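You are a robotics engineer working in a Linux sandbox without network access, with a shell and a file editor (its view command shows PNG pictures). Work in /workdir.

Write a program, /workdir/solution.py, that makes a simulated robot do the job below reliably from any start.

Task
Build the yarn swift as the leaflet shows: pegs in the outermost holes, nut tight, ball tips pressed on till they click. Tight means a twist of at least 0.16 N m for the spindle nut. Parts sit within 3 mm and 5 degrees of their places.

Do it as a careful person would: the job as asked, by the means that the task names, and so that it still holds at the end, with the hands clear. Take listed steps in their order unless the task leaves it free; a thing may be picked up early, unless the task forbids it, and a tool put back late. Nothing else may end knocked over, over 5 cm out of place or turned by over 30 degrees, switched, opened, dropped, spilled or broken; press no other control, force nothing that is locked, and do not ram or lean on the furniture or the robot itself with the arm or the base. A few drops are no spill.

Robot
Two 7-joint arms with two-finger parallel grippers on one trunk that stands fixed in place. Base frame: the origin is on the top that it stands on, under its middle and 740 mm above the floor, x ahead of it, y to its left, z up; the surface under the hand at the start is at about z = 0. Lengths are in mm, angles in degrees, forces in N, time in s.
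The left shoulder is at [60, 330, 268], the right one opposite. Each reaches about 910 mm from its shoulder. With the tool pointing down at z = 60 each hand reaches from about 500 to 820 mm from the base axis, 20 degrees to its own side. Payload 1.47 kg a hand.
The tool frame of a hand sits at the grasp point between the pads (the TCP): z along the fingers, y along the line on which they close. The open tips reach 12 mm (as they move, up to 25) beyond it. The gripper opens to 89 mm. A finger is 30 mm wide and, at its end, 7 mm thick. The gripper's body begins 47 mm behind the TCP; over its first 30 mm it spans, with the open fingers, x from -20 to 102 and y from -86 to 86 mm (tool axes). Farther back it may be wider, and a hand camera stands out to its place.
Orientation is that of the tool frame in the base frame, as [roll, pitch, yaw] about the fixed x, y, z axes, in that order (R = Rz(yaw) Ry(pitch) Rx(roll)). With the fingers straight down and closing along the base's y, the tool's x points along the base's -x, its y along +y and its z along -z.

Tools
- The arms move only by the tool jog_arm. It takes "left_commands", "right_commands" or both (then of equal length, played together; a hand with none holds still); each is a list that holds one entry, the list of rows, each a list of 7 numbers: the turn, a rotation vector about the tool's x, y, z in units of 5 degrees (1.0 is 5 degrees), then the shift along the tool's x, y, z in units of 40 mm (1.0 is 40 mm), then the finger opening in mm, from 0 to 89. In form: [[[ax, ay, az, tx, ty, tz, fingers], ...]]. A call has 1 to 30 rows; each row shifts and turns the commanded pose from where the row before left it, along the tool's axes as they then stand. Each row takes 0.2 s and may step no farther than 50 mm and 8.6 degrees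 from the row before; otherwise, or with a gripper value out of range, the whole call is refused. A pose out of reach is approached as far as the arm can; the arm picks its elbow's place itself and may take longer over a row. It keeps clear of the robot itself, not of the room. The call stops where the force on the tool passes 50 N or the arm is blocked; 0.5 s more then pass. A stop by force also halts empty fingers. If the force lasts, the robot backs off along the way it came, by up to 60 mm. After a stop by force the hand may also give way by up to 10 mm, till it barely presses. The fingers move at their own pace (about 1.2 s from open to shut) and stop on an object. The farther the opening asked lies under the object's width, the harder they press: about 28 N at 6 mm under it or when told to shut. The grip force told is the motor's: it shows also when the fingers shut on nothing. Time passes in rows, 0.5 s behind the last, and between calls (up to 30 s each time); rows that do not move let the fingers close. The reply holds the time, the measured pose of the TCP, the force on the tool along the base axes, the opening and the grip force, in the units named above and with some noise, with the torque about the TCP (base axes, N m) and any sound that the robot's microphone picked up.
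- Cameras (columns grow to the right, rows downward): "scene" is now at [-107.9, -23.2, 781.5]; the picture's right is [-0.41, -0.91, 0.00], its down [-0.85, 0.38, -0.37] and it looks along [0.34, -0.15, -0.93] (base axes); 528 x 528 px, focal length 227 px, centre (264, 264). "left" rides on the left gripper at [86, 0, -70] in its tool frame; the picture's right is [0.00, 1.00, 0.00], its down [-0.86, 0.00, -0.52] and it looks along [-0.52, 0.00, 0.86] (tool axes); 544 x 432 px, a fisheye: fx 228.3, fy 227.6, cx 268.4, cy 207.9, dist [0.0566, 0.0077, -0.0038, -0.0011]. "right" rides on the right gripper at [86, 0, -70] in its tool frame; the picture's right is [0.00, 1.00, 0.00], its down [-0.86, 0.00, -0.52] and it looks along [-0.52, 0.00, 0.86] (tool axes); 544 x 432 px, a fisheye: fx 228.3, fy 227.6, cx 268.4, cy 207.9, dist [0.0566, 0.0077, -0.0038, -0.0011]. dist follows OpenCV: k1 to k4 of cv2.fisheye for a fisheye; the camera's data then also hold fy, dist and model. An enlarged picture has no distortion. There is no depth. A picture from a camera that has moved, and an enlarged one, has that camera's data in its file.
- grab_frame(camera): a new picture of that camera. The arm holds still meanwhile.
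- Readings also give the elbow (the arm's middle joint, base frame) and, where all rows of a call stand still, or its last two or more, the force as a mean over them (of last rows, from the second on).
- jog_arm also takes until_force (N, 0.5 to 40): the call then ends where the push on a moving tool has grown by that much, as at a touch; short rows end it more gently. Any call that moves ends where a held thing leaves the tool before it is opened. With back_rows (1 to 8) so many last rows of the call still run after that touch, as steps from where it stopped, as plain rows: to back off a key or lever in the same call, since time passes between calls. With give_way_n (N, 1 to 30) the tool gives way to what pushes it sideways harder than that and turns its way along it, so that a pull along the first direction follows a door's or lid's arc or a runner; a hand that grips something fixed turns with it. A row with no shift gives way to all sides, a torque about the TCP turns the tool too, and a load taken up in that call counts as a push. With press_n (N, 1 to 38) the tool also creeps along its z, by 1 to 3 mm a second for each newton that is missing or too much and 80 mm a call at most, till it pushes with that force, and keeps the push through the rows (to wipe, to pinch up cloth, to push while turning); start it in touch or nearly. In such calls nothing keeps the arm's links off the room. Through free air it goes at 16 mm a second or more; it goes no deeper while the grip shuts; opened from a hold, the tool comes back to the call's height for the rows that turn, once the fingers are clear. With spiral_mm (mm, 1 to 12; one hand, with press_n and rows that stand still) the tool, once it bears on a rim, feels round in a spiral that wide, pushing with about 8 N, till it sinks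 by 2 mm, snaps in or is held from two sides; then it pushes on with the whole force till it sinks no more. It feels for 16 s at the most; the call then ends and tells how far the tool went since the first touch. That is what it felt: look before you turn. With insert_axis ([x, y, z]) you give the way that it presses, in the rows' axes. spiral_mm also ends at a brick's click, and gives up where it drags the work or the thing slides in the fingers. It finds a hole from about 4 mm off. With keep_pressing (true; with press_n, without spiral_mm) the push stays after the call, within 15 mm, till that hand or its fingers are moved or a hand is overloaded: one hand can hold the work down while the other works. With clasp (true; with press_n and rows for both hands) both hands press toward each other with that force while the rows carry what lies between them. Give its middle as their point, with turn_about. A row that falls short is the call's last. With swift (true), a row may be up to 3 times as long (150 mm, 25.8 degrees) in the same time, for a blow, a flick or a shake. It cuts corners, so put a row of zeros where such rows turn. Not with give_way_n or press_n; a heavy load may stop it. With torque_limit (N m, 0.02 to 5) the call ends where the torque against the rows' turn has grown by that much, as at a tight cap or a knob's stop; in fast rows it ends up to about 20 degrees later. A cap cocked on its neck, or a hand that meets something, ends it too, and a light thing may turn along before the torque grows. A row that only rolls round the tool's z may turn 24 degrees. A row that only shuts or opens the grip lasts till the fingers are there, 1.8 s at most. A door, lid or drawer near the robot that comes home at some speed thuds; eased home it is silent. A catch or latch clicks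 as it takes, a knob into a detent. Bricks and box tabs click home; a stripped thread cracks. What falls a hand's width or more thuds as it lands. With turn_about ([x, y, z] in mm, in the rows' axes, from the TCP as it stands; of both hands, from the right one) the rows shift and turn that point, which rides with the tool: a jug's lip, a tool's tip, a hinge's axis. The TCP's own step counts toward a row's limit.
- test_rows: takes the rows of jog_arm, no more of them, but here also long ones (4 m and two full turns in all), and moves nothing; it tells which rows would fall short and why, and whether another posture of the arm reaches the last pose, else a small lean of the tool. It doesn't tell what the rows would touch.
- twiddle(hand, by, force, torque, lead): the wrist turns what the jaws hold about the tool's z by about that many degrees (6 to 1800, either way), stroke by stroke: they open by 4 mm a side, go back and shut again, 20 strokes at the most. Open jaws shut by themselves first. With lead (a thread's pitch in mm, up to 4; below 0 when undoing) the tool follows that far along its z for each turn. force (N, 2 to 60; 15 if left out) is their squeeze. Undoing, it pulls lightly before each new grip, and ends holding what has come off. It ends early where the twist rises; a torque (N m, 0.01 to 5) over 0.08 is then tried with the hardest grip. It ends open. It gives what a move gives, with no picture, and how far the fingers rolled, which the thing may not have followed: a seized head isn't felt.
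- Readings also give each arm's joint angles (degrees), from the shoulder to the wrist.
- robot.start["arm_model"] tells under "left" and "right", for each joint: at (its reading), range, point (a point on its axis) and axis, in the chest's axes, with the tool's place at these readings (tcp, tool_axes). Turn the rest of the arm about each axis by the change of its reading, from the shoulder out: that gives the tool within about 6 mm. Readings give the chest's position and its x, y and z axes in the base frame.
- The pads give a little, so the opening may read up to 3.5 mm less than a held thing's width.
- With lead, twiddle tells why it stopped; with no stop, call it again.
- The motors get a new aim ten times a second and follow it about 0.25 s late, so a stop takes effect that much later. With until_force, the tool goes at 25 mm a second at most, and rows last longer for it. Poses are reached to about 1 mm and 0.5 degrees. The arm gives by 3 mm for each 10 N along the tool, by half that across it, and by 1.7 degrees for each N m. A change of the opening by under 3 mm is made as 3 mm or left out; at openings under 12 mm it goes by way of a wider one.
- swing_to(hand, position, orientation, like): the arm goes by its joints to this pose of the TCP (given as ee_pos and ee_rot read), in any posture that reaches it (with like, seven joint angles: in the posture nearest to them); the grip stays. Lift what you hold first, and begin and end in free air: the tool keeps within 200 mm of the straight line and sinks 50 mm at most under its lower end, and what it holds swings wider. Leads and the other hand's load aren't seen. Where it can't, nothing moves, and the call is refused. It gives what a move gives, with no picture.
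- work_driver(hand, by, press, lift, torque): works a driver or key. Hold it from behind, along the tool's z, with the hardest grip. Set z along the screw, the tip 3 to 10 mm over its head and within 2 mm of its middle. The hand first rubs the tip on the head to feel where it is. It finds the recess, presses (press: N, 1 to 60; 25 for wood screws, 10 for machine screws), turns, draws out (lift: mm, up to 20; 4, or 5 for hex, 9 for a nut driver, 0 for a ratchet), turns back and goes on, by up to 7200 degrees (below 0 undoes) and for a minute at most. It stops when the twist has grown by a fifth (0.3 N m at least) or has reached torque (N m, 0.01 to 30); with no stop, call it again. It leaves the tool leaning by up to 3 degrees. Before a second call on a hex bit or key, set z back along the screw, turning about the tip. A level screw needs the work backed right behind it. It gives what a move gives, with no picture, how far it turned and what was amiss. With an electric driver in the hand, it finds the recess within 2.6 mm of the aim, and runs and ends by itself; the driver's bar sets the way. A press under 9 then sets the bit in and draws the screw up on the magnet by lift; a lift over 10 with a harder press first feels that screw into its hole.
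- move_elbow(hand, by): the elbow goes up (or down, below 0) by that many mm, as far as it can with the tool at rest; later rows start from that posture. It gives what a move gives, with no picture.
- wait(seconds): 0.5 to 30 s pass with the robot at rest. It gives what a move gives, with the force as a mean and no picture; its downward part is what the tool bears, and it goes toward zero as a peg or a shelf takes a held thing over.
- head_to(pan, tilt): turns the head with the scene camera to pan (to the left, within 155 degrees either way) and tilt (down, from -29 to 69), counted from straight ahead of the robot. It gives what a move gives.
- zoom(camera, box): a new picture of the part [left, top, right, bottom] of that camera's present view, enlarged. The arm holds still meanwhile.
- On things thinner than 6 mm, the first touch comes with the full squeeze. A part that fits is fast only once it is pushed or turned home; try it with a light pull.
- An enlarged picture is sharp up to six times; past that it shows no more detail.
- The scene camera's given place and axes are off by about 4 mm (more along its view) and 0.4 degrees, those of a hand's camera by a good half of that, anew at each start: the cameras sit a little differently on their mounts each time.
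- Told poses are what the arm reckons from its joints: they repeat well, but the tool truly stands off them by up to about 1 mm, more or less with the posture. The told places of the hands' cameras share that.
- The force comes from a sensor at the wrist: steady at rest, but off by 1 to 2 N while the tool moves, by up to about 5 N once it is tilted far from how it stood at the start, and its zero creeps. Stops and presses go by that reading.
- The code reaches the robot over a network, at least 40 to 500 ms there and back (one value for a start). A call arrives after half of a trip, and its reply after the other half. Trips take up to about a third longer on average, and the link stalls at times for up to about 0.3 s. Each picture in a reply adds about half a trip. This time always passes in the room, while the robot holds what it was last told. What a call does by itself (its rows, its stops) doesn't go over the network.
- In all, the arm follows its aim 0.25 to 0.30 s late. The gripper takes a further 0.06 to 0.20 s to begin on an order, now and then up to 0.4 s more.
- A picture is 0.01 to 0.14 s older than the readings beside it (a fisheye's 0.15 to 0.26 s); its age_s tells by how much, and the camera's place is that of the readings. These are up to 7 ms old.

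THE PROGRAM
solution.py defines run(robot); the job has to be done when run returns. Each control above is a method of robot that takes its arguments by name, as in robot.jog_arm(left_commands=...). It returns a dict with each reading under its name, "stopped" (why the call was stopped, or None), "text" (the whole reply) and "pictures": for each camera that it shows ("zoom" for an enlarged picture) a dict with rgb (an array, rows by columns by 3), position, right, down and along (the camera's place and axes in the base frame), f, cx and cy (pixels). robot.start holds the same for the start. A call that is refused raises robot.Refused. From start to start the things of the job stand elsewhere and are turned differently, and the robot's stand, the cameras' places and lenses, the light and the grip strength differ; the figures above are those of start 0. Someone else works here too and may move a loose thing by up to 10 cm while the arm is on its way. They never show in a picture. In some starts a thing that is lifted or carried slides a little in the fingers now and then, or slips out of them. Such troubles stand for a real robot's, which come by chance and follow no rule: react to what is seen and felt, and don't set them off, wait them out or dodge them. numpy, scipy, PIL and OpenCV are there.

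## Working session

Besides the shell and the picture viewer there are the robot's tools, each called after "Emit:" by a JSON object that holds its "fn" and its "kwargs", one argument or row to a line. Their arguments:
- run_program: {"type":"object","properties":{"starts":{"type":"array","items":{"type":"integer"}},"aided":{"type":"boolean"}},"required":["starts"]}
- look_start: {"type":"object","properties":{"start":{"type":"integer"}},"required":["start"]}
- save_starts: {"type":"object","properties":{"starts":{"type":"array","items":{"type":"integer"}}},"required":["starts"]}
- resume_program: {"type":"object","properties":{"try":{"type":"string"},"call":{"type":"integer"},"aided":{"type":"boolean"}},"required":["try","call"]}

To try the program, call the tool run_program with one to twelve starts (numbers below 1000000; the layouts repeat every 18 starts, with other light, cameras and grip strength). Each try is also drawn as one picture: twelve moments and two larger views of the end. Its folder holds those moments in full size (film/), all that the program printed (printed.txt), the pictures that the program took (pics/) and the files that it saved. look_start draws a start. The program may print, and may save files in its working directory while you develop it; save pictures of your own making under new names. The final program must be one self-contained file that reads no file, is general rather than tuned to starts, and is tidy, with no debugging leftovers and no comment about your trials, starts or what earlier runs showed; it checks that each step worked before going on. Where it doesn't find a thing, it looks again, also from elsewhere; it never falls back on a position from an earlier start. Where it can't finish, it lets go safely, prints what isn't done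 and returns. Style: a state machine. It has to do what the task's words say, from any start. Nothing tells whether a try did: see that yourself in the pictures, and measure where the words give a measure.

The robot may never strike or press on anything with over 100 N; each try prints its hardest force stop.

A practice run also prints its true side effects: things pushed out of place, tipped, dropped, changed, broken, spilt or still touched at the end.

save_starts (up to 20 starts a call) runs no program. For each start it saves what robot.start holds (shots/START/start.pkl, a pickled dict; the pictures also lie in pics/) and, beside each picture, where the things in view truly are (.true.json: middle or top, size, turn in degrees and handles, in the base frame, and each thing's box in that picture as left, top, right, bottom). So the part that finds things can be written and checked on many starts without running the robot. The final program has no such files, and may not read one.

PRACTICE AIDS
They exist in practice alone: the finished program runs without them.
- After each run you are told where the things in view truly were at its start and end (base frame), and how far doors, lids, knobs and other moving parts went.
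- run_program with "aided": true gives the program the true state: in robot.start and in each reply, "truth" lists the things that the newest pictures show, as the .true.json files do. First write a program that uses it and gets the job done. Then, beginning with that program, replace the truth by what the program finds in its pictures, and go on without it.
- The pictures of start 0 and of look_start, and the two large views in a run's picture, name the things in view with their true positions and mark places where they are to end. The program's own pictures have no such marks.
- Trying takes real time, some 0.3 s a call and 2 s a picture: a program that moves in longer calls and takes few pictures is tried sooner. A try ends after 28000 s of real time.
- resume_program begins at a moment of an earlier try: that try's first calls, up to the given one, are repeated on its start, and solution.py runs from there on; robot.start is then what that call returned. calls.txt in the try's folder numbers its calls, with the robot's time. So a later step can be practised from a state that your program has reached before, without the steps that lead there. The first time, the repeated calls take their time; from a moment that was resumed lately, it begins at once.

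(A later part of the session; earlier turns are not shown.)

```bash
cd /workdir && sed -n 1,330p src/60_job.py
```

```text
# ---------------------------------------------------------------- the job

TABLE_LENGTH = 1400.
SURVEY_BOX, SURVEY_LEVEL = [130, 0, 410, 245], 430.
# Sets of places to look down from: x, and the distances from the table's right edge.
VIEWS = ((310, (260, 710, 1160)), (250, (170, 520, 870, 1220)), (380, (330, 620, 910, 1200)))
ARM_END = [Block(-60, 20, 33.6, -18, 0), Bore(0, 0, 5.05)]
PEG_END = [Drum(80, 7, PEG_SHOULDER, 7, 'top'), *STUD]
SEEN, FAINT = .45, .3
NUT_PITCH, NUT_TWIST = 1.25, .23
# Where to try a part that catches on an edge: along the fingers and across them.
SIDESTEPS = ((0, 0), (1.3, 0), (-1.3, 0), (0, 1.3), (0, -1.3), (2.4, 0), (-2.4, 0))
# For each step: how many troubles, and how many choices of a move, are borne.
TROUBLES, CHOICES = 10, 16


class Job:
    """The state machine. Each state is a method that returns the next one."""

    def __init__(self, robot):
        readings = {key: value for key, value in robot.start.items() if key != 'pictures'}
        self.hands = [Hand(robot, name, readings) for name in ('left', 'right')]
        self.room = Room(self.hands, table_sides([Picture(robot.start['pictures']['scene'])]))
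        self.built, self.parked = [], set()
        self.worker = self.site = self.part = self.move = self.target = None
        self.hand, self.free_level = self.hands[0], 0.
        self.aside = self.offered = self.home = False
        self.surveys = self.troubles = self.choices = self.catches = 0

    @property
    def step(self):
        return STEPS[len(self.built)]

    @property
    def next_plan(self):
        """The state that plans anew; the base's site is open till the base stands on it."""
        return self.choose if self.built else self.plan_site

    # -- moving

    def park(self, hand):
        if hand.name in self.parked:
            return
        foot = hand.chain.shoulder * [1, 1, 0]
        for azimuth in np.sign(foot[1]) * np.array([60, 30, 0]):
            pose = downward(foot + flat(azimuth) * 250 + UP * 560, azimuth)
            if self.room.clearance(hand, hand.chain.inverse(pose)[0], self.room.walls(), gripper_balls(89))[0] > 25:
                break
        self.room.travel(hand, pose)
        self.parked.add(hand.name)

    def park_others(self, hand):
        for other in self.hands:
            if other is not hand:
                self.park(other)

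    def send(self, hand, pose):
        """Brings a hand to a pose in free air, with the other one out of the way."""
        self.park_others(hand)
        self.parked.discard(hand.name)
        self.hand, self.free_level = hand, 0.
        self.room.travel(hand, pose)
        self.free_level = pose[2, 3]

    def aim_at(self, target):
        self.move = self.move._replace(put=target @ inv(self.target) @ self.move.put)
        self.target = target

    def seat_pose(self):
        """The tool's pose with the held part in its place."""
        return self.move.put @ inv(self.move.hold) @ inv(self.hand.load_pose)

    def close_on_part(self):
        self.hand.set_fingers(0)
        if abs(self.hand.width + 1.5 - self.move.width) > 3.5:
            raise Trouble(f'the fingers did not close on the {self.part.name}')

    def let_go(self):
        """Opens the fingers and rises to where the camera sees the part."""
        hand, part = self.hand, self.part
        if hand.load:
            level = upright(place_of(self.target), yaw_of(hand.pose @ hand.load_pose))
            part.pose = self.target if tilt_of(self.target) > 45 else level
        hand.set_fingers(self.move.width + 12)
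        hand.load = None
        level = self.free_level if self.aside else max(self.target[2, 3] + part.kind.top, SPINDLE_TOP) + 50
        hand.move(raised(hand.aim, level - hand.pose[2, 3]), 15)

    def rise(self):
        """Takes the hand back up to the free air from which it came down."""
        self.hand.glide(raised(self.hand.aim, max(self.free_level - self.hand.pose[2, 3], 0)), 6)

    def touch_down(self, goal, step=1., force=3.):
        """Lowers the hand till it touches. Tells how far over the goal that was, or None."""
        hand = self.hand
        stopped = hand.glide(raised(hand.aim, goal[2, 3] - 4 - hand.pose[2, 3]), step, until_force=force)
        return hand.pose[2, 3] - goal[2, 3] if stopped else None

    def enter(self, rim, depth):
        """Leads the held part in by depth from the tool pose at which it meets the spindle."""
        hand, self.offered = self.hand, True
        hand.home_in(raised(rim, 4))
        if self.touch_down(raised(rim, 4 - depth), 1., 8) is not None:
            hand.jog([hand.aim] * 2, press_n=8, spiral_mm=5, insert_axis=(-UP @ hand.aim[:3, :3]).tolist())
        if hand.pose[2, 3] > rim[2, 3] - depth + 2 or not hand.holding:
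            raise Trouble(f'the {self.part.name} did not go over the spindle')

    def start_push(self, seat, rim, free):
        """Leads the hand from over the rim to the height at which the fit gets tight, and takes up the cross's play."""
        self.hand.home_in(raised(seat, rim + 3))
        self.hand.move(raised(self.hand.aim, free - rim - 3), 1)
        return Push(self.hand, place_of(self.built[LOWER_ARM].pose), seat, free)

    # -- measuring

    def look_down(self, x, y):
        """A wide picture of the table from high over a place."""
        self.send(min(self.hands, key=lambda h: abs(h.chain.shoulder[1] - y)), downward((x, y, SURVEY_LEVEL), 0))
        return self.hand.zoom(SURVEY_BOX)

    def measure(self, part):
        """Measures a part that lies under the hand. One that went missing may have fallen over."""
        kind, strayed = part.kind, bool(part.misses) and part.name in RESTS
        middle = carry(part.pose, UP * (50 if part.name == 'base' else kind.top / 2))
        radius = 70 if kind.length else max(kind.width, kind.top * .8) / 2 + 20
        picture = self.hand.look(middle, radius * (1.4 if strayed else 1))
        if strayed:
            found = fit_rest(picture, part)
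            if found.support > SEEN:
                part.pose = found.pose
            elif part.fallen:
                raise Trouble(f'the {part.name} is not where it was seen')
        if not part.fallen:
            self.measure_upright(part, picture)

    def measure_upright(self, part, picture):
        """Measures a part that rests as it should. A bar may turn out to be its twin."""
        kind, name = part.kind, part.name

        def fitted(as_name):
            return fit([picture], KINDS[as_name].solids, part.pose,
                       (8, 8, 3, 0, 0, 3) if kind.length else (8, 8, 0, 0, 0, 0), (15, 15, 0))

        if kind.length:
            notched, plain = TWINS[kind.patch]
            sign = SPINDLE if notched == 'base' else [Notch(kind.width / 2 + 1.8, kind.width, kind.top)]
            name = notched if shows(picture, sign, fitted(notched).pose) > FAINT else plain
        found = fitted(name)
        centre = SPINDLE if name == 'base' else KINDS[name].solids[-1:]
        if found.support < SEEN or kind.length and shows(picture, centre, found.pose) < SEEN:
            raise Trouble(f'the {part.name} is not where it was seen')
        if name != part.name:
            twin, = self.room.named(name)
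            if twin.fitted:
                raise Trouble(f'the {part.name} is not recognised')
            twin.name, part.name = part.name, name
        shift = place_of(found.pose - part.pose) * [1, 1, 0]
        if name == 'peg':
            rack, = self.room.named('rack')
            rack.pose = shifted(rack.pose, shift)
            self.room.fill_rack()
        else:
            part.pose = frame(place_of(part.pose) + shift, found.pose[:3, :3])

    def measure_load(self, carried):
        """Measures where the fingers have taken their part or, once it was carried, how far it has slid in them."""
        hand = self.hand
        part, pose = hand.load, hand.pose @ hand.load_pose
        kind, long = part.kind, part.kind.length > 0 or part.name == 'peg'
        reach = 45 if kind.length else max(kind.width, kind.top * .7) / 2 + 22
        pictures = [hand.look(carry(pose, UP * kind.top * .6), reach)]
        if kind.length:
            pictures.append(hand.look(carry(pose, (kind.length / 4 + 40, 0, kind.top)), 60))
        if carried:
            pads = frame(carry(inv(hand.load_pose), UP * 15))
            found = fit(pictures, kind.solids, pose, (0, .4, 3, 0, 2 * long, 0), (0, 0, 9), pads)
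        else:
            found = fit(pictures, kind.solids, pose, (3, .4, 0, 0, 0, 0), (5, 0, 0))
        if kind.length:
            found = fit(pictures[:1], kind.solids[-1:], found.pose, (2, 1, 0, 0, 0, 0), (2, 0, 0))
        if found.support < SEEN:
            raise Trouble(f'the {part.name} is not in the fingers as it was taken')
        hand.load_pose = inv(hand.pose) @ found.pose

    def measure_seat(self):
        """Measures the spindle, hole or stud that the present part goes onto."""
        step, carrier = self.step, self.built[self.step.on]
        if step.name == 'peg':
            pose, solids, height = carrier.pose @ step.place, ARM_END, 0
        elif step.name == 'ball':
            pose, solids, height = carrier.pose, PEG_END, PEG_TOP - 5
        else:
            pose, solids, height = self.built[0].pose, SPINDLE, SPINDLE_TOP - 4
        pictures = [self.hand.look(place_of(pose) + UP * height, 26)]
        found = fit(pictures, solids, pose, (5, 5, 0, 0, 0, 2 * (step.name == 'peg')), (13, 13, 0))
        if step.name == 'peg' and found.support > SEEN:
            found = fit(pictures, solids[1:], found.pose, (5, 5, 0, 0, 0, 0), (3, 3, 0))
        if found.support < SEEN:
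            raise Trouble(f'the place for the {step.name} is not where it was')
        shift = place_of(found.pose - pose)
        target = shifted(carrier.pose @ step.place, shift)
        if step.name in PUSH_FITS:
            hub = place_of(self.built[LOWER_ARM].pose)
            self.turn_cross(wrap(heading_of(place_of(found.pose) - hub) - heading_of(place_of(pose) - hub)))
        else:
            self.shift_swift(shift)
        self.aim_at(target)

    def shift_swift(self, by):
        for part in self.built:
            part.pose = shifted(part.pose, by)

    def turn_cross(self, by):
        hub = place_of(self.built[LOWER_ARM].pose)
        for part in self.built[LOWER_ARM:]:
            part.pose = upright(hub, by) @ frame(-hub) @ part.pose

    # -- states

    def survey(self):
        """Looks down on the whole table."""
        right, (x, ys) = self.room.table_sides[0], VIEWS[self.surveys % len(VIEWS)]
        self.surveys += 1
        pictures = [self.look_down(x, right + y) for y in ys]
        right = min(right, table_sides(pictures)[0])
        self.room.table_sides = right, right + TABLE_LENGTH
        self.room.take_stock(pictures)
        for peg in self.room.named('peg'):
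            if peg.pose is None:
                peg.misses.clear()
        self.room.fill_rack()
        if self.room.missing():
            raise Trouble(f'the {self.room.missing()[0].name} was not found')
        if self.worker is None:
            leaflet, = self.room.named('leaflet')
            near, far = sorted(self.room.named('base', 'foot'), key=lambda p: norm(place_of(p.pose - leaflet.pose)))
            near.name, far.name = 'base', 'foot'
        return self.next_plan

    def search(self):
        """Looks down on the place where the hand was when a part went missing."""
        right, left = self.room.table_sides
        self.room.take_stock([self.look_down(310, np.clip(self.hand.pose[1, 3], right + 200, left - 200))])
        return self.survey if self.room.missing() else self.next_plan

    def plan_site(self):
        """Picks the hand that builds, and a place for the base that leaves room for every step."""
        base, = self.room.named('base')
        first = [*base.misses, base.pose][0]
        self.worker = min(self.hands, key=lambda h: norm(h.chain.shoulder - place_of(first)))
        self.park_others(self.worker)
        most = 0
        for site in islice(rank_sites(self.room, self.worker, first), 8):
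            steps = rehearse(self.room, self.worker, site)
            if steps > most:
                self.site, most = site, steps
            if most == len(STEPS):
                break
        if not most:
            raise Trouble('there is no room to build the swift')
        return self.choose

    def choose(self):
        """Picks a part for the next step and the way to take it. If need be it is first righted or set down nearer."""
        if len(self.built) == len(STEPS):
            return self.finish
        self.choices += 1
        if self.choices > CHOICES:
            return self.give_up
        room, step, self.part = self.room, self.step, None
        self.offered = self.home = False
        target = self.site if step.on is None else self.built[step.on].pose @ step.place
        spare = [part for part in room.named(step.name) if not part.fitted]
        spare = [part for part in spare if not part.fallen] or spare
        self.park_others(self.worker)
        for room.leeway in (0., 12.):
            move = best_of(room, moves_toward(room, self.worker, spare, target))
            self.aside = not move or needs_righting(move.part)
            if not move:
                self.park(self.worker)
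                move = best_relay(room, self.worker, spare, target)
            if move:
                self.part, self.move, self.target = move.part, move, move.put @ inv(move.hold) if self.aside else target
                return self.approach
        self.part = spare[self.troubles % len(spare)]
        raise Trouble(f'the {step.name} cannot be brought to its place from where it seems to lie')

    def approach(self):
        """Measures the part from above. If it is another or lies otherwise than thought, the plan is made anew."""
        hand, part = self.move.hand, self.part
        self.send(hand, raised(self.move.pick, HOVER))
        hand.set_fingers(self.move.width + FINGER_PLAY)
        name, before = part.name, part.pose
        self.measure(part)
        turned = abs(tilt_of(part.pose) - tilt_of(before)) > 1 or norm(turn_between(before, part.pose)) > 8
        if turned or part.name != name:
            return self.next_plan
        self.move = self.move._replace(pick=part.pose @ inv(before) @ self.move.pick)
        return self.pick

    def pick(self):
        hand, part, pick = self.hand, self.part, self.move.pick
        hand.move(raised(pick, 45))
        hand.move(raised(pick, 10), 6, until_force=8)
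        hand.home_in(raised(pick, 4), .6)
        hand.move(raised(hand.aim, pick[2, 3] - hand.pose[2, 3]), 2)
        self.close_on_part()
        miss = place_of(inv(hand.pose) @ pick) * [1, 0, 1]
        hand.load, hand.load_pose = part, frame(miss) @ inv(self.move.hold)
        if not (self.aside or part.fallen or part.name == 'base'):
            self.measure_load(carried=False)
        hand.move(raised(hand.aim, 24), 4)
        hand.move(raised(hand.aim, HOVER - 24), 12)
        return self.bring

    def bring(self):
        part = self.part
        if not self.aside and self.built:
            self.aim_at(self.built[self.step.on].pose @ self.step.place)
        self.send(self.hand, raised(self.move.put, rise_over(part.name, self.target)))
        if not self.hand.holding:
            raise Trouble(f'the {part.name} has left the fingers')
        if self.aside or part.name == 'base':
            return self.set_down
        self.measure_load(carried=True)
        if not part.kind.length:
            self.measure_seat()
        return self.push_in if part.name in PUSH_FITS else self.start_nut if part.name == 'nut' else self.thread_on
```

```bash
cd /workdir && sed -n 330,600p src/60_job.py
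```

```text
        return self.push_in if part.name in PUSH_FITS else self.start_nut if part.name == 'nut' else self.thread_on

    def set_down(self):
        seat = self.seat_pose()
        self.hand.move(raised(seat, 24))
        self.touch_down(raised(seat, 10), 4, 5)
        self.touch_down(seat)
        self.let_go()
        return self.next_plan if self.aside else self.calibrate

    def thread_on(self):
        """Slides a part down the spindle."""
        hand, seat = self.hand, self.seat_pose()
        rim = raised(seat, SPINDLE_TOP - self.target[2, 3])
        if self.part.name in ('foot', 'upper arm'):
            rim = raised(rim, -self.part.kind.top / 2)
        self.enter(rim, 6)
        for _ in range(4):
            if hand.pose[2, 3] > seat[2, 3] + 8:
                self.touch_down(raised(seat, 9), 2.5, 6)
            over = self.touch_down(seat, 1.2, 4)
            if over is None or over < (2.5 if self.part.kind.length else 7):
                return self.check
        raise Trouble(f'the {self.part.name} did not go down to its place')

    def start_nut(self):
        self.enter(raised(self.seat_pose(), SPINDLE_TOP - self.target[2, 3]), 6)
        self.touch_down(raised(self.hand.aim, -6), .6, 3)
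        self.hand.load, self.part.pose = None, self.target
        return self.screw_down

    def screw_down(self):
        hand = self.hand
        for _ in range(6):
            stopped = hand.call('twiddle', hand=hand.name, by=1800, force=15, torque=.07, lead=NUT_PITCH)['stopped']
            hand.aim, hand.opening = hand.pose, hand.width
            if stopped and hand.pose[2, 3] < self.move.put[2, 3] + 3:
                return self.tighten
        raise Trouble('the nut does not run down')

    def tighten(self):
        """Turns the nut by small steps till the wrist feels the twist. Bearing down keeps the base from turning."""
        hand = self.hand
        hand.move(downward(place_of(self.move.put), yaw_of(hand.pose)), 2)
        self.close_on_part()
        hand.move(raised(hand.aim, -2.7), 1)
        rest = hand.reading('ft_torque')[2]
        for _ in range(20):
            hand.jog([hand.aim @ upright((0, 0, 0), turn) for turn in (1.5, 3)])
            if hand.reading('ft_torque')[2] - rest > NUT_TWIST:
                hand.move(raised(hand.aim, 2.7), 1.5)
                self.home = True
                return self.check
        raise Trouble('the nut does not get tight')

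    def push_in(self):
        """Pushes a peg into its hole or a ball onto its stud, till it stays there without the fingers."""
        hand, seat = self.hand, self.seat_pose()
        meets, tight, stays, enough, forces, firm = PUSH_FITS[self.part.name]
        along, across = SIDESTEPS[self.catches % len(SIDESTEPS)]
        self.offered, hand.clicked = True, False
        push = self.start_push(shifted(seat, along * np.cross(UP, seat[:3, 1]) + across * seat[:3, 1]), meets, tight)
        for force in forces:
            push.press(force, enough)
            if push.height > stays:
                push.rock(1.2)
        push.press(forces[-1] if push.height > stays else firm, enough)
        push.ease_off()
        self.home = hand.clicked
        if self.home:
            return self.check
        with suppress(Trouble):
            self.measure_load(carried=True)
        if hand.pose[2, 3] - self.seat_pose()[2, 3] > stays:
            self.catches += 1
            raise Trouble(f'the {self.part.name} has caught on an edge')
        return self.press_home

    def press_home(self):
        """Presses a peg or a ball the rest of its way with the shut fingertips."""
        hand, part = self.hand, self.part
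        self.let_go()
        hand.set_fingers(0)
        turns, leans = lattice((0, 30, -30), (6, 0, -6)).T
        tips = downward(place_of(part.pose) + UP * part.kind.top, yaw_of(hand.pose) + turns, leans)
        seats = tips @ frame(-UP * SHUT_TIP)
        stops = stops_for(self.room, part.name, seats, part.pose)
        scores = ease(self.room, hand, stops, self.room.obstacles(hand, without=self.built + [part]), 0)[0]
        push = self.start_push(seats[np.argmax(scores - abs(turns) / 9 - abs(leans))], 10, 6)
        for force in (18, 26, 34):
            push.press(force, -6)
            seated = part.name == 'peg' and push.force >= force and push.height < 2.5
            if hand.clicked or seated or push.force < force:
                break
            push.rock(1.5)
        push.ease_off()
        hand.move(raised(hand.aim, 30), 10)
        self.home = hand.clicked or seated
        if not self.home:
            raise Trouble(f'the {part.name} does not go home')
        return self.check

    def calibrate(self):
        """Measures the base from several sides, which also corrects the place of the hand's camera."""
        hand, base = self.hand, self.part
        hand.set_fingers(70)
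        azimuth = heading_of(place_of(base.pose) - hand.chain.shoulder)
        tip, pictures = place_of(base.pose) + UP * SPINDLE_TOP, []
        for turn, back, height in ((-110, 0, 55), (0, 0, 55), (110, 0, 55), (70, 70, 45)):
            self.send(hand, downward(tip + UP * height - flat(azimuth + turn) * back, azimuth + turn))
            pictures.append(hand.look(tip - UP * 50, 50))
        hand.mount, pose = fit_mount(pictures, base.kind.solids, base.pose)
        base.pose = upright(place_of(pose) * [1, 1, 0], yaw_of(pose))
        return self.tick_off

    def check(self):
        """Looks whether the part sits in its place, if need be from a second side."""
        hand, part = self.hand, self.part
        kind, loose = part.kind, not self.home and part.name in (*PUSH_FITS, 'nut')
        self.let_go()
        solids, height = (PEG_END, PEG_TOP - 5) if part.name == 'peg' else (kind.solids, kind.top)
        for turn in (0, -math.copysign(35, hand.joints[6])):
            if turn:
                hand.move(hand.aim @ upright((0, 0, 0), turn))
            picture = hand.look(place_of(part.pose) + UP * height, 60 if kind.length else 40)
            found = fit([picture], solids, raised(part.pose, 5 * loose),
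                        (3, 3, 5 * loose, 0, 0, 3 * bool(kind.length)), (10, 10, 0))
            if found.support > (SEEN if part.name in PUSH_FITS else FAINT):
                break
        else:
            self.offered = False
            raise Trouble(f'the {part.name} is not in its place')
        if loose:
            return self.find_nut if part.name == 'nut' else self.press_home
        if part.name == 'nut':
            self.shift_swift(place_of(found.pose - part.pose))
        part.pose = found.pose if part.name in ('peg', 'nut') else frame(place_of(part.pose), found.pose[:3, :3])
        return self.tick_off

    def find_nut(self):
        """Brings the open fingers round a nut that sits loose on the spindle."""
        hand, nut = self.hand, self.part
        found = fit([hand.look(place_of(nut.pose) + UP * nut.kind.top, 40)], nut.kind.solids,
                    raised(nut.pose, 6), (.5, .5, 5, 0, 0, 0), (1, 1, 8))
        if found.support < FAINT:
            raise Trouble('the nut is not seen on the spindle')
        self.send(hand, raised(self.move.put, 50))
        hand.move(raised(self.move.put, max(found.pose[2, 3] - nut.pose[2, 3], 0)), 4, until_force=8)
        return self.screw_down

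    def tick_off(self):
        self.part.fitted, self.offered = True, False
        self.troubles = self.choices = self.catches = 0
        self.built.append(self.part)
        return self.measure_cross if self.part.name == 'nut' else self.choose

    def measure_cross(self):
        """Measures how the cross is turned."""
        hand, upper = self.worker, self.built[UPPER_ARM]
        if not hand.load:
            hand.set_fingers(70)
        azimuth = heading_of(place_of(upper.pose) - hand.chain.shoulder)
        heading = azimuth + wrap(yaw_of(upper.pose) - azimuth, 180)
        self.send(hand, downward(place_of(upper.pose) + UP * (170 if hand.load else 130), heading))
        picture = hand.look(place_of(upper.pose) + flat(heading) * 70, 200)
        solids = upper.kind.solids[:-1]
        found = fit([picture], solids, best_turn(picture, solids, upper.pose, 44), (1, 1, 0, 0, 0, 2), (0, 0, 0))
        self.turn_cross(wrap(yaw_of(found.pose) - yaw_of(upper.pose)))
        return self.bring if hand.load else self.square_cross

    def square_cross(self):
        """If the cross has turned away from the plan, leads it back with the fingers astride one of its arms."""
        hand, upper = self.worker, self.built[UPPER_ARM]
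        hub, turn = place_of(upper.pose), wrap(yaw_of(self.site) - yaw_of(upper.pose), 90)
        if abs(turn) < 3:
            return self.choose
        opening = upper.kind.width + FINGER_PLAY
        starts = upright(hub, yaw_of(upper.pose) + np.array(QUARTERS)) @ downward((100, 0, 4 + tip_reach(opening)), 180)
        ends = upright(hub, turn) @ frame(-hub) @ starts
        obstacles = self.room.obstacles(hand, without=self.built[:NUT])
        best = ease(self.room, hand, [starts, ends, raised(starts, HOVER)], obstacles, opening)[0].argmax()
        self.send(hand, raised(starts[best], HOVER))
        hand.set_fingers(opening)
        hand.move(starts[best], 6, until_force=5)
        hand.set_fingers(upper.kind.width + 2)
        hand.move(ends[best], 2)
        hand.set_fingers(opening)
        self.rise()
        self.turn_cross(turn)
        return self.choose

    def recover(self):
        """Gets the hand into free air. It tries again with what it still holds, or looks for the part."""
        hand, part = self.hand, self.part
        if not hand.holding and hand.opening < 20:
            hand.load = None
            hand.set_fingers(max(hand.width, self.move.width) + FINGER_PLAY if part else 60)
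        self.rise()
        if hand.holding:
            self.offered = False
            if self.troubles % 2 == 0 and part.name != 'peg':
                self.move, self.target, self.aside = self.move._replace(put=self.move.pick), part.pose, True
            return self.measure_cross if part.name in PUSH_FITS and not self.aside else self.bring
        hand.load = None
        if self.offered:
            part.pose = self.move.put @ inv(self.move.hold)
            return self.check
        self.part = None
        if part and not part.fitted:
            if part in self.room.racked():
                self.room.named('rack')[0].lose()
            part.lose()
        if self.worker and self.room.missing():
            return self.search
        return self.measure_cross if len(self.built) > NUT else self.choose if self.built else self.survey

    def give_up(self):
        """Sets down what the hand holds, and tells what is left."""
        hand = self.hand
        print('Not done:', ', '.join(step.name for step in STEPS[len(self.built):]) or 'clearing the hands')
        with suppress(Trouble):
            self.rise()
            if hand.holding:
                self.send(hand, raised(self.move.pick, HOVER))
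                self.touch_down(self.move.pick, 3, 5)
        with suppress(Trouble):
            hand.load = None
            hand.set_fingers(hand.width + FINGER_PLAY)
            self.rise()
            self.park(hand)

    def finish(self):
        for hand in self.hands:
            self.park(hand)
        print('The yarn swift is built.')

    def run(self, state):
        while state:
            try:
                state = state()
            except Trouble as trouble:
                print(trouble)
                self.troubles += 1
                state = self.recover if self.troubles < TROUBLES else self.give_up


def run(robot):
    job = Job(robot)
    job.run(job.survey)
```

```bash
cd /workdir && cat src/20_vision.py
```

```text
# ---------------------------------------------------------------- pictures

# Colours as log(R/G), log(G/B) and log(G) against the table's: (middle, spread).
COLOURS = {
    'table': ((0, 0, -.1), (.09, .09, .7)),
    'white': ((.17, .2, .7), (.08, .09, .3)),
    'paper': ((.2, .27, .45), (.08, .1, .35)),
    'pine': ((.32, .48, .5), (.09, .14, .3)),
    'walnut': ((.42, .32, -.3), (.12, .11, .45)),
    'oak': ((.4, .52, -.15), (.1, .13, .4)),
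    'cherry': ((.68, .52, -.4), (.13, .18, .5)),
    'red': ((1.08, .24, -.7), (.22, .14, .6)),
    'brass': ((.45, 1.15, -.1), (.17, .35, .6)),
}
TO_TONES = np.array([[1, 0, 0], [-1, 1, 1], [0, -1, 0]], np.float32)


def sample(image, pixels):
    """The image at pixel places of any shape; NaN outside of it."""
    spots = pixels.reshape(-1, pixels.shape[-2], 2).astype(np.float32)
    found = cv2.remap(image, spots, None, cv2.INTER_LINEAR, borderValue=(np.nan,) * 4)
    return found.reshape(pixels.shape[:-1] + image.shape[2:])


class Picture:
    """A pinhole picture, its camera's told pose and the correction of that pose."""

    def __init__(self, data, mount=np.eye(4), gripper=None):
        self.gripper = gripper
        axes = np.stack([data['right'], data['down'], data['along']], 1)
        self.told = frame(data['position'], Rot.from_matrix(axes).as_matrix())
        self.pose = self.told @ mount
        self.focal, self.centre = data['f'], np.array([data['cx'], data['cy']]) - .5
        self.rgb = np.asarray(data['rgb'], np.float32)

    def project(self, points):
        local = (points - place_of(self.pose)) @ self.pose[:3, :3]
        return self.focal * local[..., :2] / np.maximum(local[..., 2:], 1e-3) + self.centre

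    def scale(self, point):
        """Pixels per mm at a point."""
        return self.focal / ((point - place_of(self.pose)) @ self.pose[:3, 2])

    def hides(self, points):
        """Which points lie behind the fingers or the body of the camera's own gripper."""
        if self.gripper is None:
            return np.zeros(len(points), bool)
        tool, opening, reach = self.gripper
        points, eye = carry(inv(tool), points), carry(inv(tool), place_of(self.pose))
        x, y, z = np.moveaxis(eye + (points - eye)[:, None] * np.linspace(.3, 1, 60)[:, None], -1, 0)
        out = abs(y) - opening / 2
        finger = (abs(x) < 16) & (z < reach + 1) & (out > -.5) & (out < np.interp(z, (-30, -5, reach), (45, 14, 9)))
        return np.any(finger | (x < 21) & (z < -45), 1)

    def tones(self, blur):
        return np.log(cv2.GaussianBlur(self.rgb, (0, 0), blur) + 6) @ TO_TONES

    def table_tone(self):
        """The tone of the blue table top, which serves as the white balance."""
        tones = self.tones(2)[::4, ::4].reshape(-1, 3)
        warmth = tones[:, 0] + tones[:, 1]
        return np.median(tones[warmth < np.percentile(warmth, 8) + .13], 0)

    def slopes(self, blur):
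        """Structure tensor (xx, xy, yy) of the colour, with light and shade counting less."""
        image = np.log(cv2.GaussianBlur(self.rgb, (0, 0), blur) + 20) @ TO_TONES
        image *= np.float32([1, 1, .4]) * blur
        dy, dx = np.gradient(image, axis=(0, 1))
        return np.stack([(dx * dx).sum(2), (dx * dy).sum(2), (dy * dy).sum(2)], 2)


def likeness(tones, *colours):
    """How much each tone looks like one of the colours, from 0 to 1."""
    miss = np.min([np.sum(((tones - COLOURS[c][0]) / COLOURS[c][1]) ** 2, -1) for c in colours], 0)
    return np.nan_to_num(1 / (1 + (miss / 5) ** 3)).astype(np.float32)


# ---------------------------------------------------------------- finding things from afar

# Seen from above at a height: a rectangle, or a disc (no width), of some colours on the table.
# A sighting's score is told as a share of the least that counts as clear.
Patch = namedtuple('Patch', 'colours height length width least')
PATCHES = {
    'foot': Patch(('walnut',), 18, 300, 40, .66),
    'arm': Patch(('pine',), 15, 440, 34, .6),
    'rack': Patch(('oak', 'cherry'), 20, 232, 50, .5),
    'leaflet': Patch(('paper',), 0, 420, 10, .6),
    'spacer': Patch(('cherry',), 20, 40, 0, .6),
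    'washer': Patch(('white',), 6, 32, 0, .75),
    'nut': Patch(('brass',), 8, 26, 0, .55),
    'ball': Patch(('red',), 12, 26, 0, .4),
    'peg': Patch(('cherry',), 9, 108, 14, .6),
    'tipped base': Patch(('walnut',), 30, 300, 24, .66),
}
CELL, DIM = 2.5, .7
Sighting = namedtuple('Sighting', 'score pose')


def patch_points(kind):
    """Sample points inside a thing's patch and around it."""
    length, width = PATCHES[kind].length, PATCHES[kind].width
    if not width:
        rim = flat(np.arange(0, 360, 22.5))[:, :2]
        return (np.vstack([rim * length * .27, rim * length * .38]),
                np.vstack([rim * (length * .62 + 4), rim * (length * .62 + 8)]))
    along = np.linspace(4 - length / 2, length / 2 - 4, 16)
    ends = [(s * (length / 2 + gap), 0) for s in (1, -1) for gap in (6, 9, 12, 16)]
    if kind == 'leaflet':
        return np.array([(x, 5) for x in along]), np.array([(x, -9) for x in along] + ends)
    inside = [(x, s * (width / 2 - 5)) for x in along for s in (1, -1)]
    return np.array(inside), np.array([(x, s * (width / 2 + 9)) for x in along for s in (1, -1)] + ends)


def sight(picture, kind):
    """The likely places of a kind of thing in a picture from high up."""
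    colours, height, length, width, least = PATCHES[kind]
    eye = place_of(picture.pose)
    corner = np.array([-300., eye[1] - 700])
    cells = np.stack(np.meshgrid(np.arange(450), np.arange(560), indexing='ij'), -1)
    ground = np.dstack([corner + CELL * cells, np.full(cells.shape[:2], height)])
    tones = sample(picture.tones(.8), picture.project(ground)) - picture.table_tone()
    own = likeness(tones, *colours)
    around = likeness(tones, 'table', *(('cherry',) if kind == 'rack' else ()))
    inside, outside = patch_points(kind)

    def rate(spots, yaws):
        turns = upright((0, 0, 0), yaws)[:, :2, :2] / CELL
        means = [np.nan_to_num(sample(image, (spots[:, None] + points @ turns.transpose(0, 2, 1))[..., ::-1])).mean(1)
                 for image, points in ((own, inside), (around, outside))]
        return means[0] * means[1]

    step, span = 2 if width else 1, int(((width or length) * 1.2 + 24) / CELL)
    likely = (cv2.blur(own, (5, 5)) > .25) & (cv2.blur(around, (span, span)) > .1)
    seeds = np.argwhere(likely[::step, ::step])[:30000] * step
    if not len(seeds):
        return []
    yaws = [0] if not width else np.arange(-140, -39, 3) if kind == 'leaflet' else np.arange(0, 180, 3)
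    scores = np.array([rate(seeds, np.full(len(seeds), yaw)) for yaw in yaws])
    best, found = scores.max(0), []
    fine = lattice(*[np.linspace(-3, 3, 13)] * 2, np.linspace(-3, 3, 13) if width else [0])
    while len(found) < 30 and best.max() > .15:
        i = best.argmax()
        trials = fine + [*seeds[i], yaws[scores[:, i].argmax()]]
        rates = rate(trials[:, :2], trials[:, 2])
        x, y, yaw = trials[rates >= rates.max() * .97].mean(0)
        pose = upright([*(corner + CELL * np.array([x, y])), 0], yaw)
        found.append(Sighting(float(rates.max()) / least, pose))
        local = abs((seeds - [x, y]) * CELL @ pose[:2, :2])
        best[(local[:, 0] < length * .7) & (local[:, 1] < (width or length) * .7)] = 0
    return [s for s in found if s.score > DIM]


def table_sides(pictures):
    """The y of the table's right and left edge, as far as the pictures show it."""
    ys = np.arange(-1300., 1300, 10)
    ground = np.stack(np.meshgrid(np.arange(0., 700, 10), ys, [0.]), -1)[:, :, 0]
    blue = np.max([likeness(sample(p.tones(.8), p.project(ground)) - p.table_tone(), 'table') for p in pictures], 0)
    rows = ys[np.sum(blue > .6, 1) >= 8]
    if not len(rows):
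        raise Trouble('the table is not in view')
    return rows.min(), rows.max()


# ---------------------------------------------------------------- measuring from near by

def outline(solids, pose, eye):
    """Points on the edges that an eye sees of a body, and their directions, in its own frame."""
    eye = carry(inv(pose), eye)
    points, tangents = (np.vstack(v) for v in zip(*(e for s in solids for e in s.edges(eye))))
    rays = points[:, None] + unit(eye - points)[:, None] * np.geomspace(1.2, 110, 22)[:, None]
    seen = ~np.any([s.holds(rays).any(1) for s in solids], 0)
    return points[seen], tangents[seen]


def edge_strength(slopes, pixels, normals):
    xx, xy, yy = np.moveaxis(sample(slopes, pixels), -1, 0)
    u, v = normals[..., 0], normals[..., 1]
    across = np.maximum(xx * u * u + 2 * xy * u * v + yy * v * v, 0)
    return np.sqrt(across) - np.sqrt(np.maximum(xx + yy - across, 0))


class Trace:
    """A body's outline in one picture, and the picture's edges next to it."""
    MARGIN = 6

    def __init__(self, picture, solids, pose):
        self.picture = picture
        points, tangents = outline(solids, pose, place_of(picture.pose))
        pixels = picture.project(carry(pose, points))
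        inside = np.all((pixels > self.MARGIN) & (pixels < len(picture.rgb) - self.MARGIN), 1)
        inside &= ~picture.hides(carry(pose, points))
        self.points, self.pixels = points[inside], pixels[inside]
        ahead = picture.project(carry(pose, self.points + .1 * tangents[inside])) - self.pixels
        self.normals = unit(ahead[:, ::-1] * [1, -1])
        self.scale = picture.scale(carry(pose, self.points))

    def snap(self, slopes, span):
        """Takes for each point the strongest edge within span mm across the outline."""
        offsets = np.linspace(-span, span, 33)
        steps = self.normals[:, None] * (self.scale[:, None] * offsets)[..., None]
        strength = np.nan_to_num(edge_strength(slopes, self.pixels[:, None] + steps, self.normals[:, None]))
        peaks = np.zeros_like(strength)
        middle = strength[:, 1:-1]
        peaks[:, 1:-1] = middle * ((middle >= strength[:, 2:]) & (middle >= strength[:, :-2]))
        rows, best = np.arange(len(peaks)), (peaks * (1 - .6 * (offsets / span) ** 2)).argmax(1)
        self.edges = self.pixels + steps[rows, best]
        self.weights = np.clip(peaks[rows, best] / .02 - .2, 0, 1)

    def misses(self, pose):
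        pixels = self.picture.project(carry(pose, self.points))
        return np.sum((pixels - self.edges) * self.normals, 1) / self.scale


Fit = namedtuple('Fit', 'pose support traces')


def fit(pictures, solids, guess, spread, search, about=np.eye(4)):
    """Lays a body's outline on the edges in the pictures.

    spread tells how far the pose may be off, as shift and turn of a frame about that rides on the body.
    The shifts up to search (by axis) are tried out first. support is the share of the outline found.
    """
    spread, six = np.array(spread, float), np.zeros(6)
    free = spread > 0
    traces = [Trace(p, solids, guess) for p in pictures]
    if min(len(t.points) for t in traces) < 12:
        return Fit(guess, 0., traces)
    step = max(.5, max(search) / 20)
    grid = lattice(*[np.arange(-(s // step), s // step + 1) * step for s in search])
    score = 0
    for t in traces:
        few = slice(None, None, 1 + len(t.points) // 250)
        pixels = t.picture.project(carry(guess, t.points[few] + grid[:, None] @ about[:3, :3].T))
        blur = max(1.2, .8 * step * np.median(t.scale))
        strength = np.nan_to_num(edge_strength(t.picture.slopes(blur), pixels, t.normals[few]))
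        score = score + (strength / (abs(strength) + .04)).mean(1)
    six[:3] = grid[np.argmax(score)]
    slopes = [p.slopes(1.5) for p in pictures]

    def pose_at(values):
        six[free] = values
        return guess @ about @ nudge(six) @ inv(about)

    def residuals(values):
        pose = pose_at(values)
        return np.concatenate([t.weights * t.misses(pose) for t in traces] + [.25 * values / spread[free]])

    pose = guess @ about @ nudge(six) @ inv(about)
    for span in (2.5, 1.6, 1., .7):
        traces = [Trace(p, solids, pose) for p in pictures]
        if min(len(t.points) for t in traces) < 12:
            return Fit(guess, 0., traces)
        for t, s in zip(traces, slopes):
            t.snap(s, span)
        pose = pose_at(least_squares(residuals, six[free], loss='cauchy', f_scale=span / 4, max_nfev=12).x)
    support = min(np.mean(t.weights * (abs(t.misses(pose)) < .5)) for t in traces)
    return Fit(pose, float(support), traces)


def shows(picture, solids, pose):
    """The share of a body's outline that the picture shows at a pose."""
    trace = Trace(picture, solids, pose)
    if len(trace.points) < 12:
        return 0.
    trace.snap(picture.slopes(1.5), 1.5)
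    return float(np.mean(trace.weights * (abs(trace.misses(pose)) < 1.2)))


def best_turn(picture, solids, pose, span):
    """The pose, turned about its z by up to span, at which a body's outline lies best on the picture's edges."""
    slopes, poses = picture.slopes(3), pose @ upright((0, 0, 0), np.arange(-span, span + .1, .75))

    def score(trial):
        trace = Trace(picture, solids, trial)
        if len(trace.points) < 12:
            return -1
        strength = np.nan_to_num(edge_strength(slopes, trace.pixels[None], trace.normals))
        return np.mean(strength / (abs(strength) + .04))

    return max(poses, key=score)


def fit_rest(picture, part):
    """The fit of that way to rest on the table which explains most of a part's edges."""
    ground, fits = part.ground, []
    for tilt in RESTS[part.name]:
        rest, turned = resting(part.name, tilt), bool(tilt % 180)
        spread = (8, 8, 0, 0, 0, 8 * bool(turned or part.kind.length))
        for yaw in range(0, 360, 360 if not turned else 90 if part.name in ('base', 'peg') else 15):
            guess = ground @ upright((0, 0, 0), yaw) @ rest
            fits.append(fit([picture], part.kind.solids, guess, spread, (15, 15, 0), inv(rest)))
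    return max(fits, key=lambda f: len(f.traces[0].points) * (f.support - .5) + 4 * f.pose[2, 2] - 99 * (not f.support))


def fit_mount(pictures, solids, guess):
    """Corrects a camera's place on its hand from pictures of one body: the correction and the body's pose."""
    spread = np.array([2.5] * 3 + [.25] * 3 + [30, 30, .3, 5])
    values = np.zeros(10)

    def pose_at(v):
        for picture in pictures:
            picture.pose = picture.told @ nudge(v[:6])
        return guess @ upright(v[6:9], v[9])

    def residuals(v):
        pose = pose_at(v)
        return np.concatenate([t.weights * t.misses(pose) for t in traces] + [.5 * v / spread])

    for search in (10, 2):
        pose = pose_at(values)
        fits = [fit([p], solids, pose, (5, 5, 1.5, 0, 0, 2), (search, search, 0)) for p in pictures]
        traces = [f.traces[0] for f in fits if f.support > .35]
        if len(traces) < 3:
            raise Trouble('the spindle is not seen well enough to check the camera')
        values = least_squares(residuals, values, loss='soft_l1', f_scale=.25, max_nfev=30).x
    return nudge(values[:6]), pose_at(values)
```

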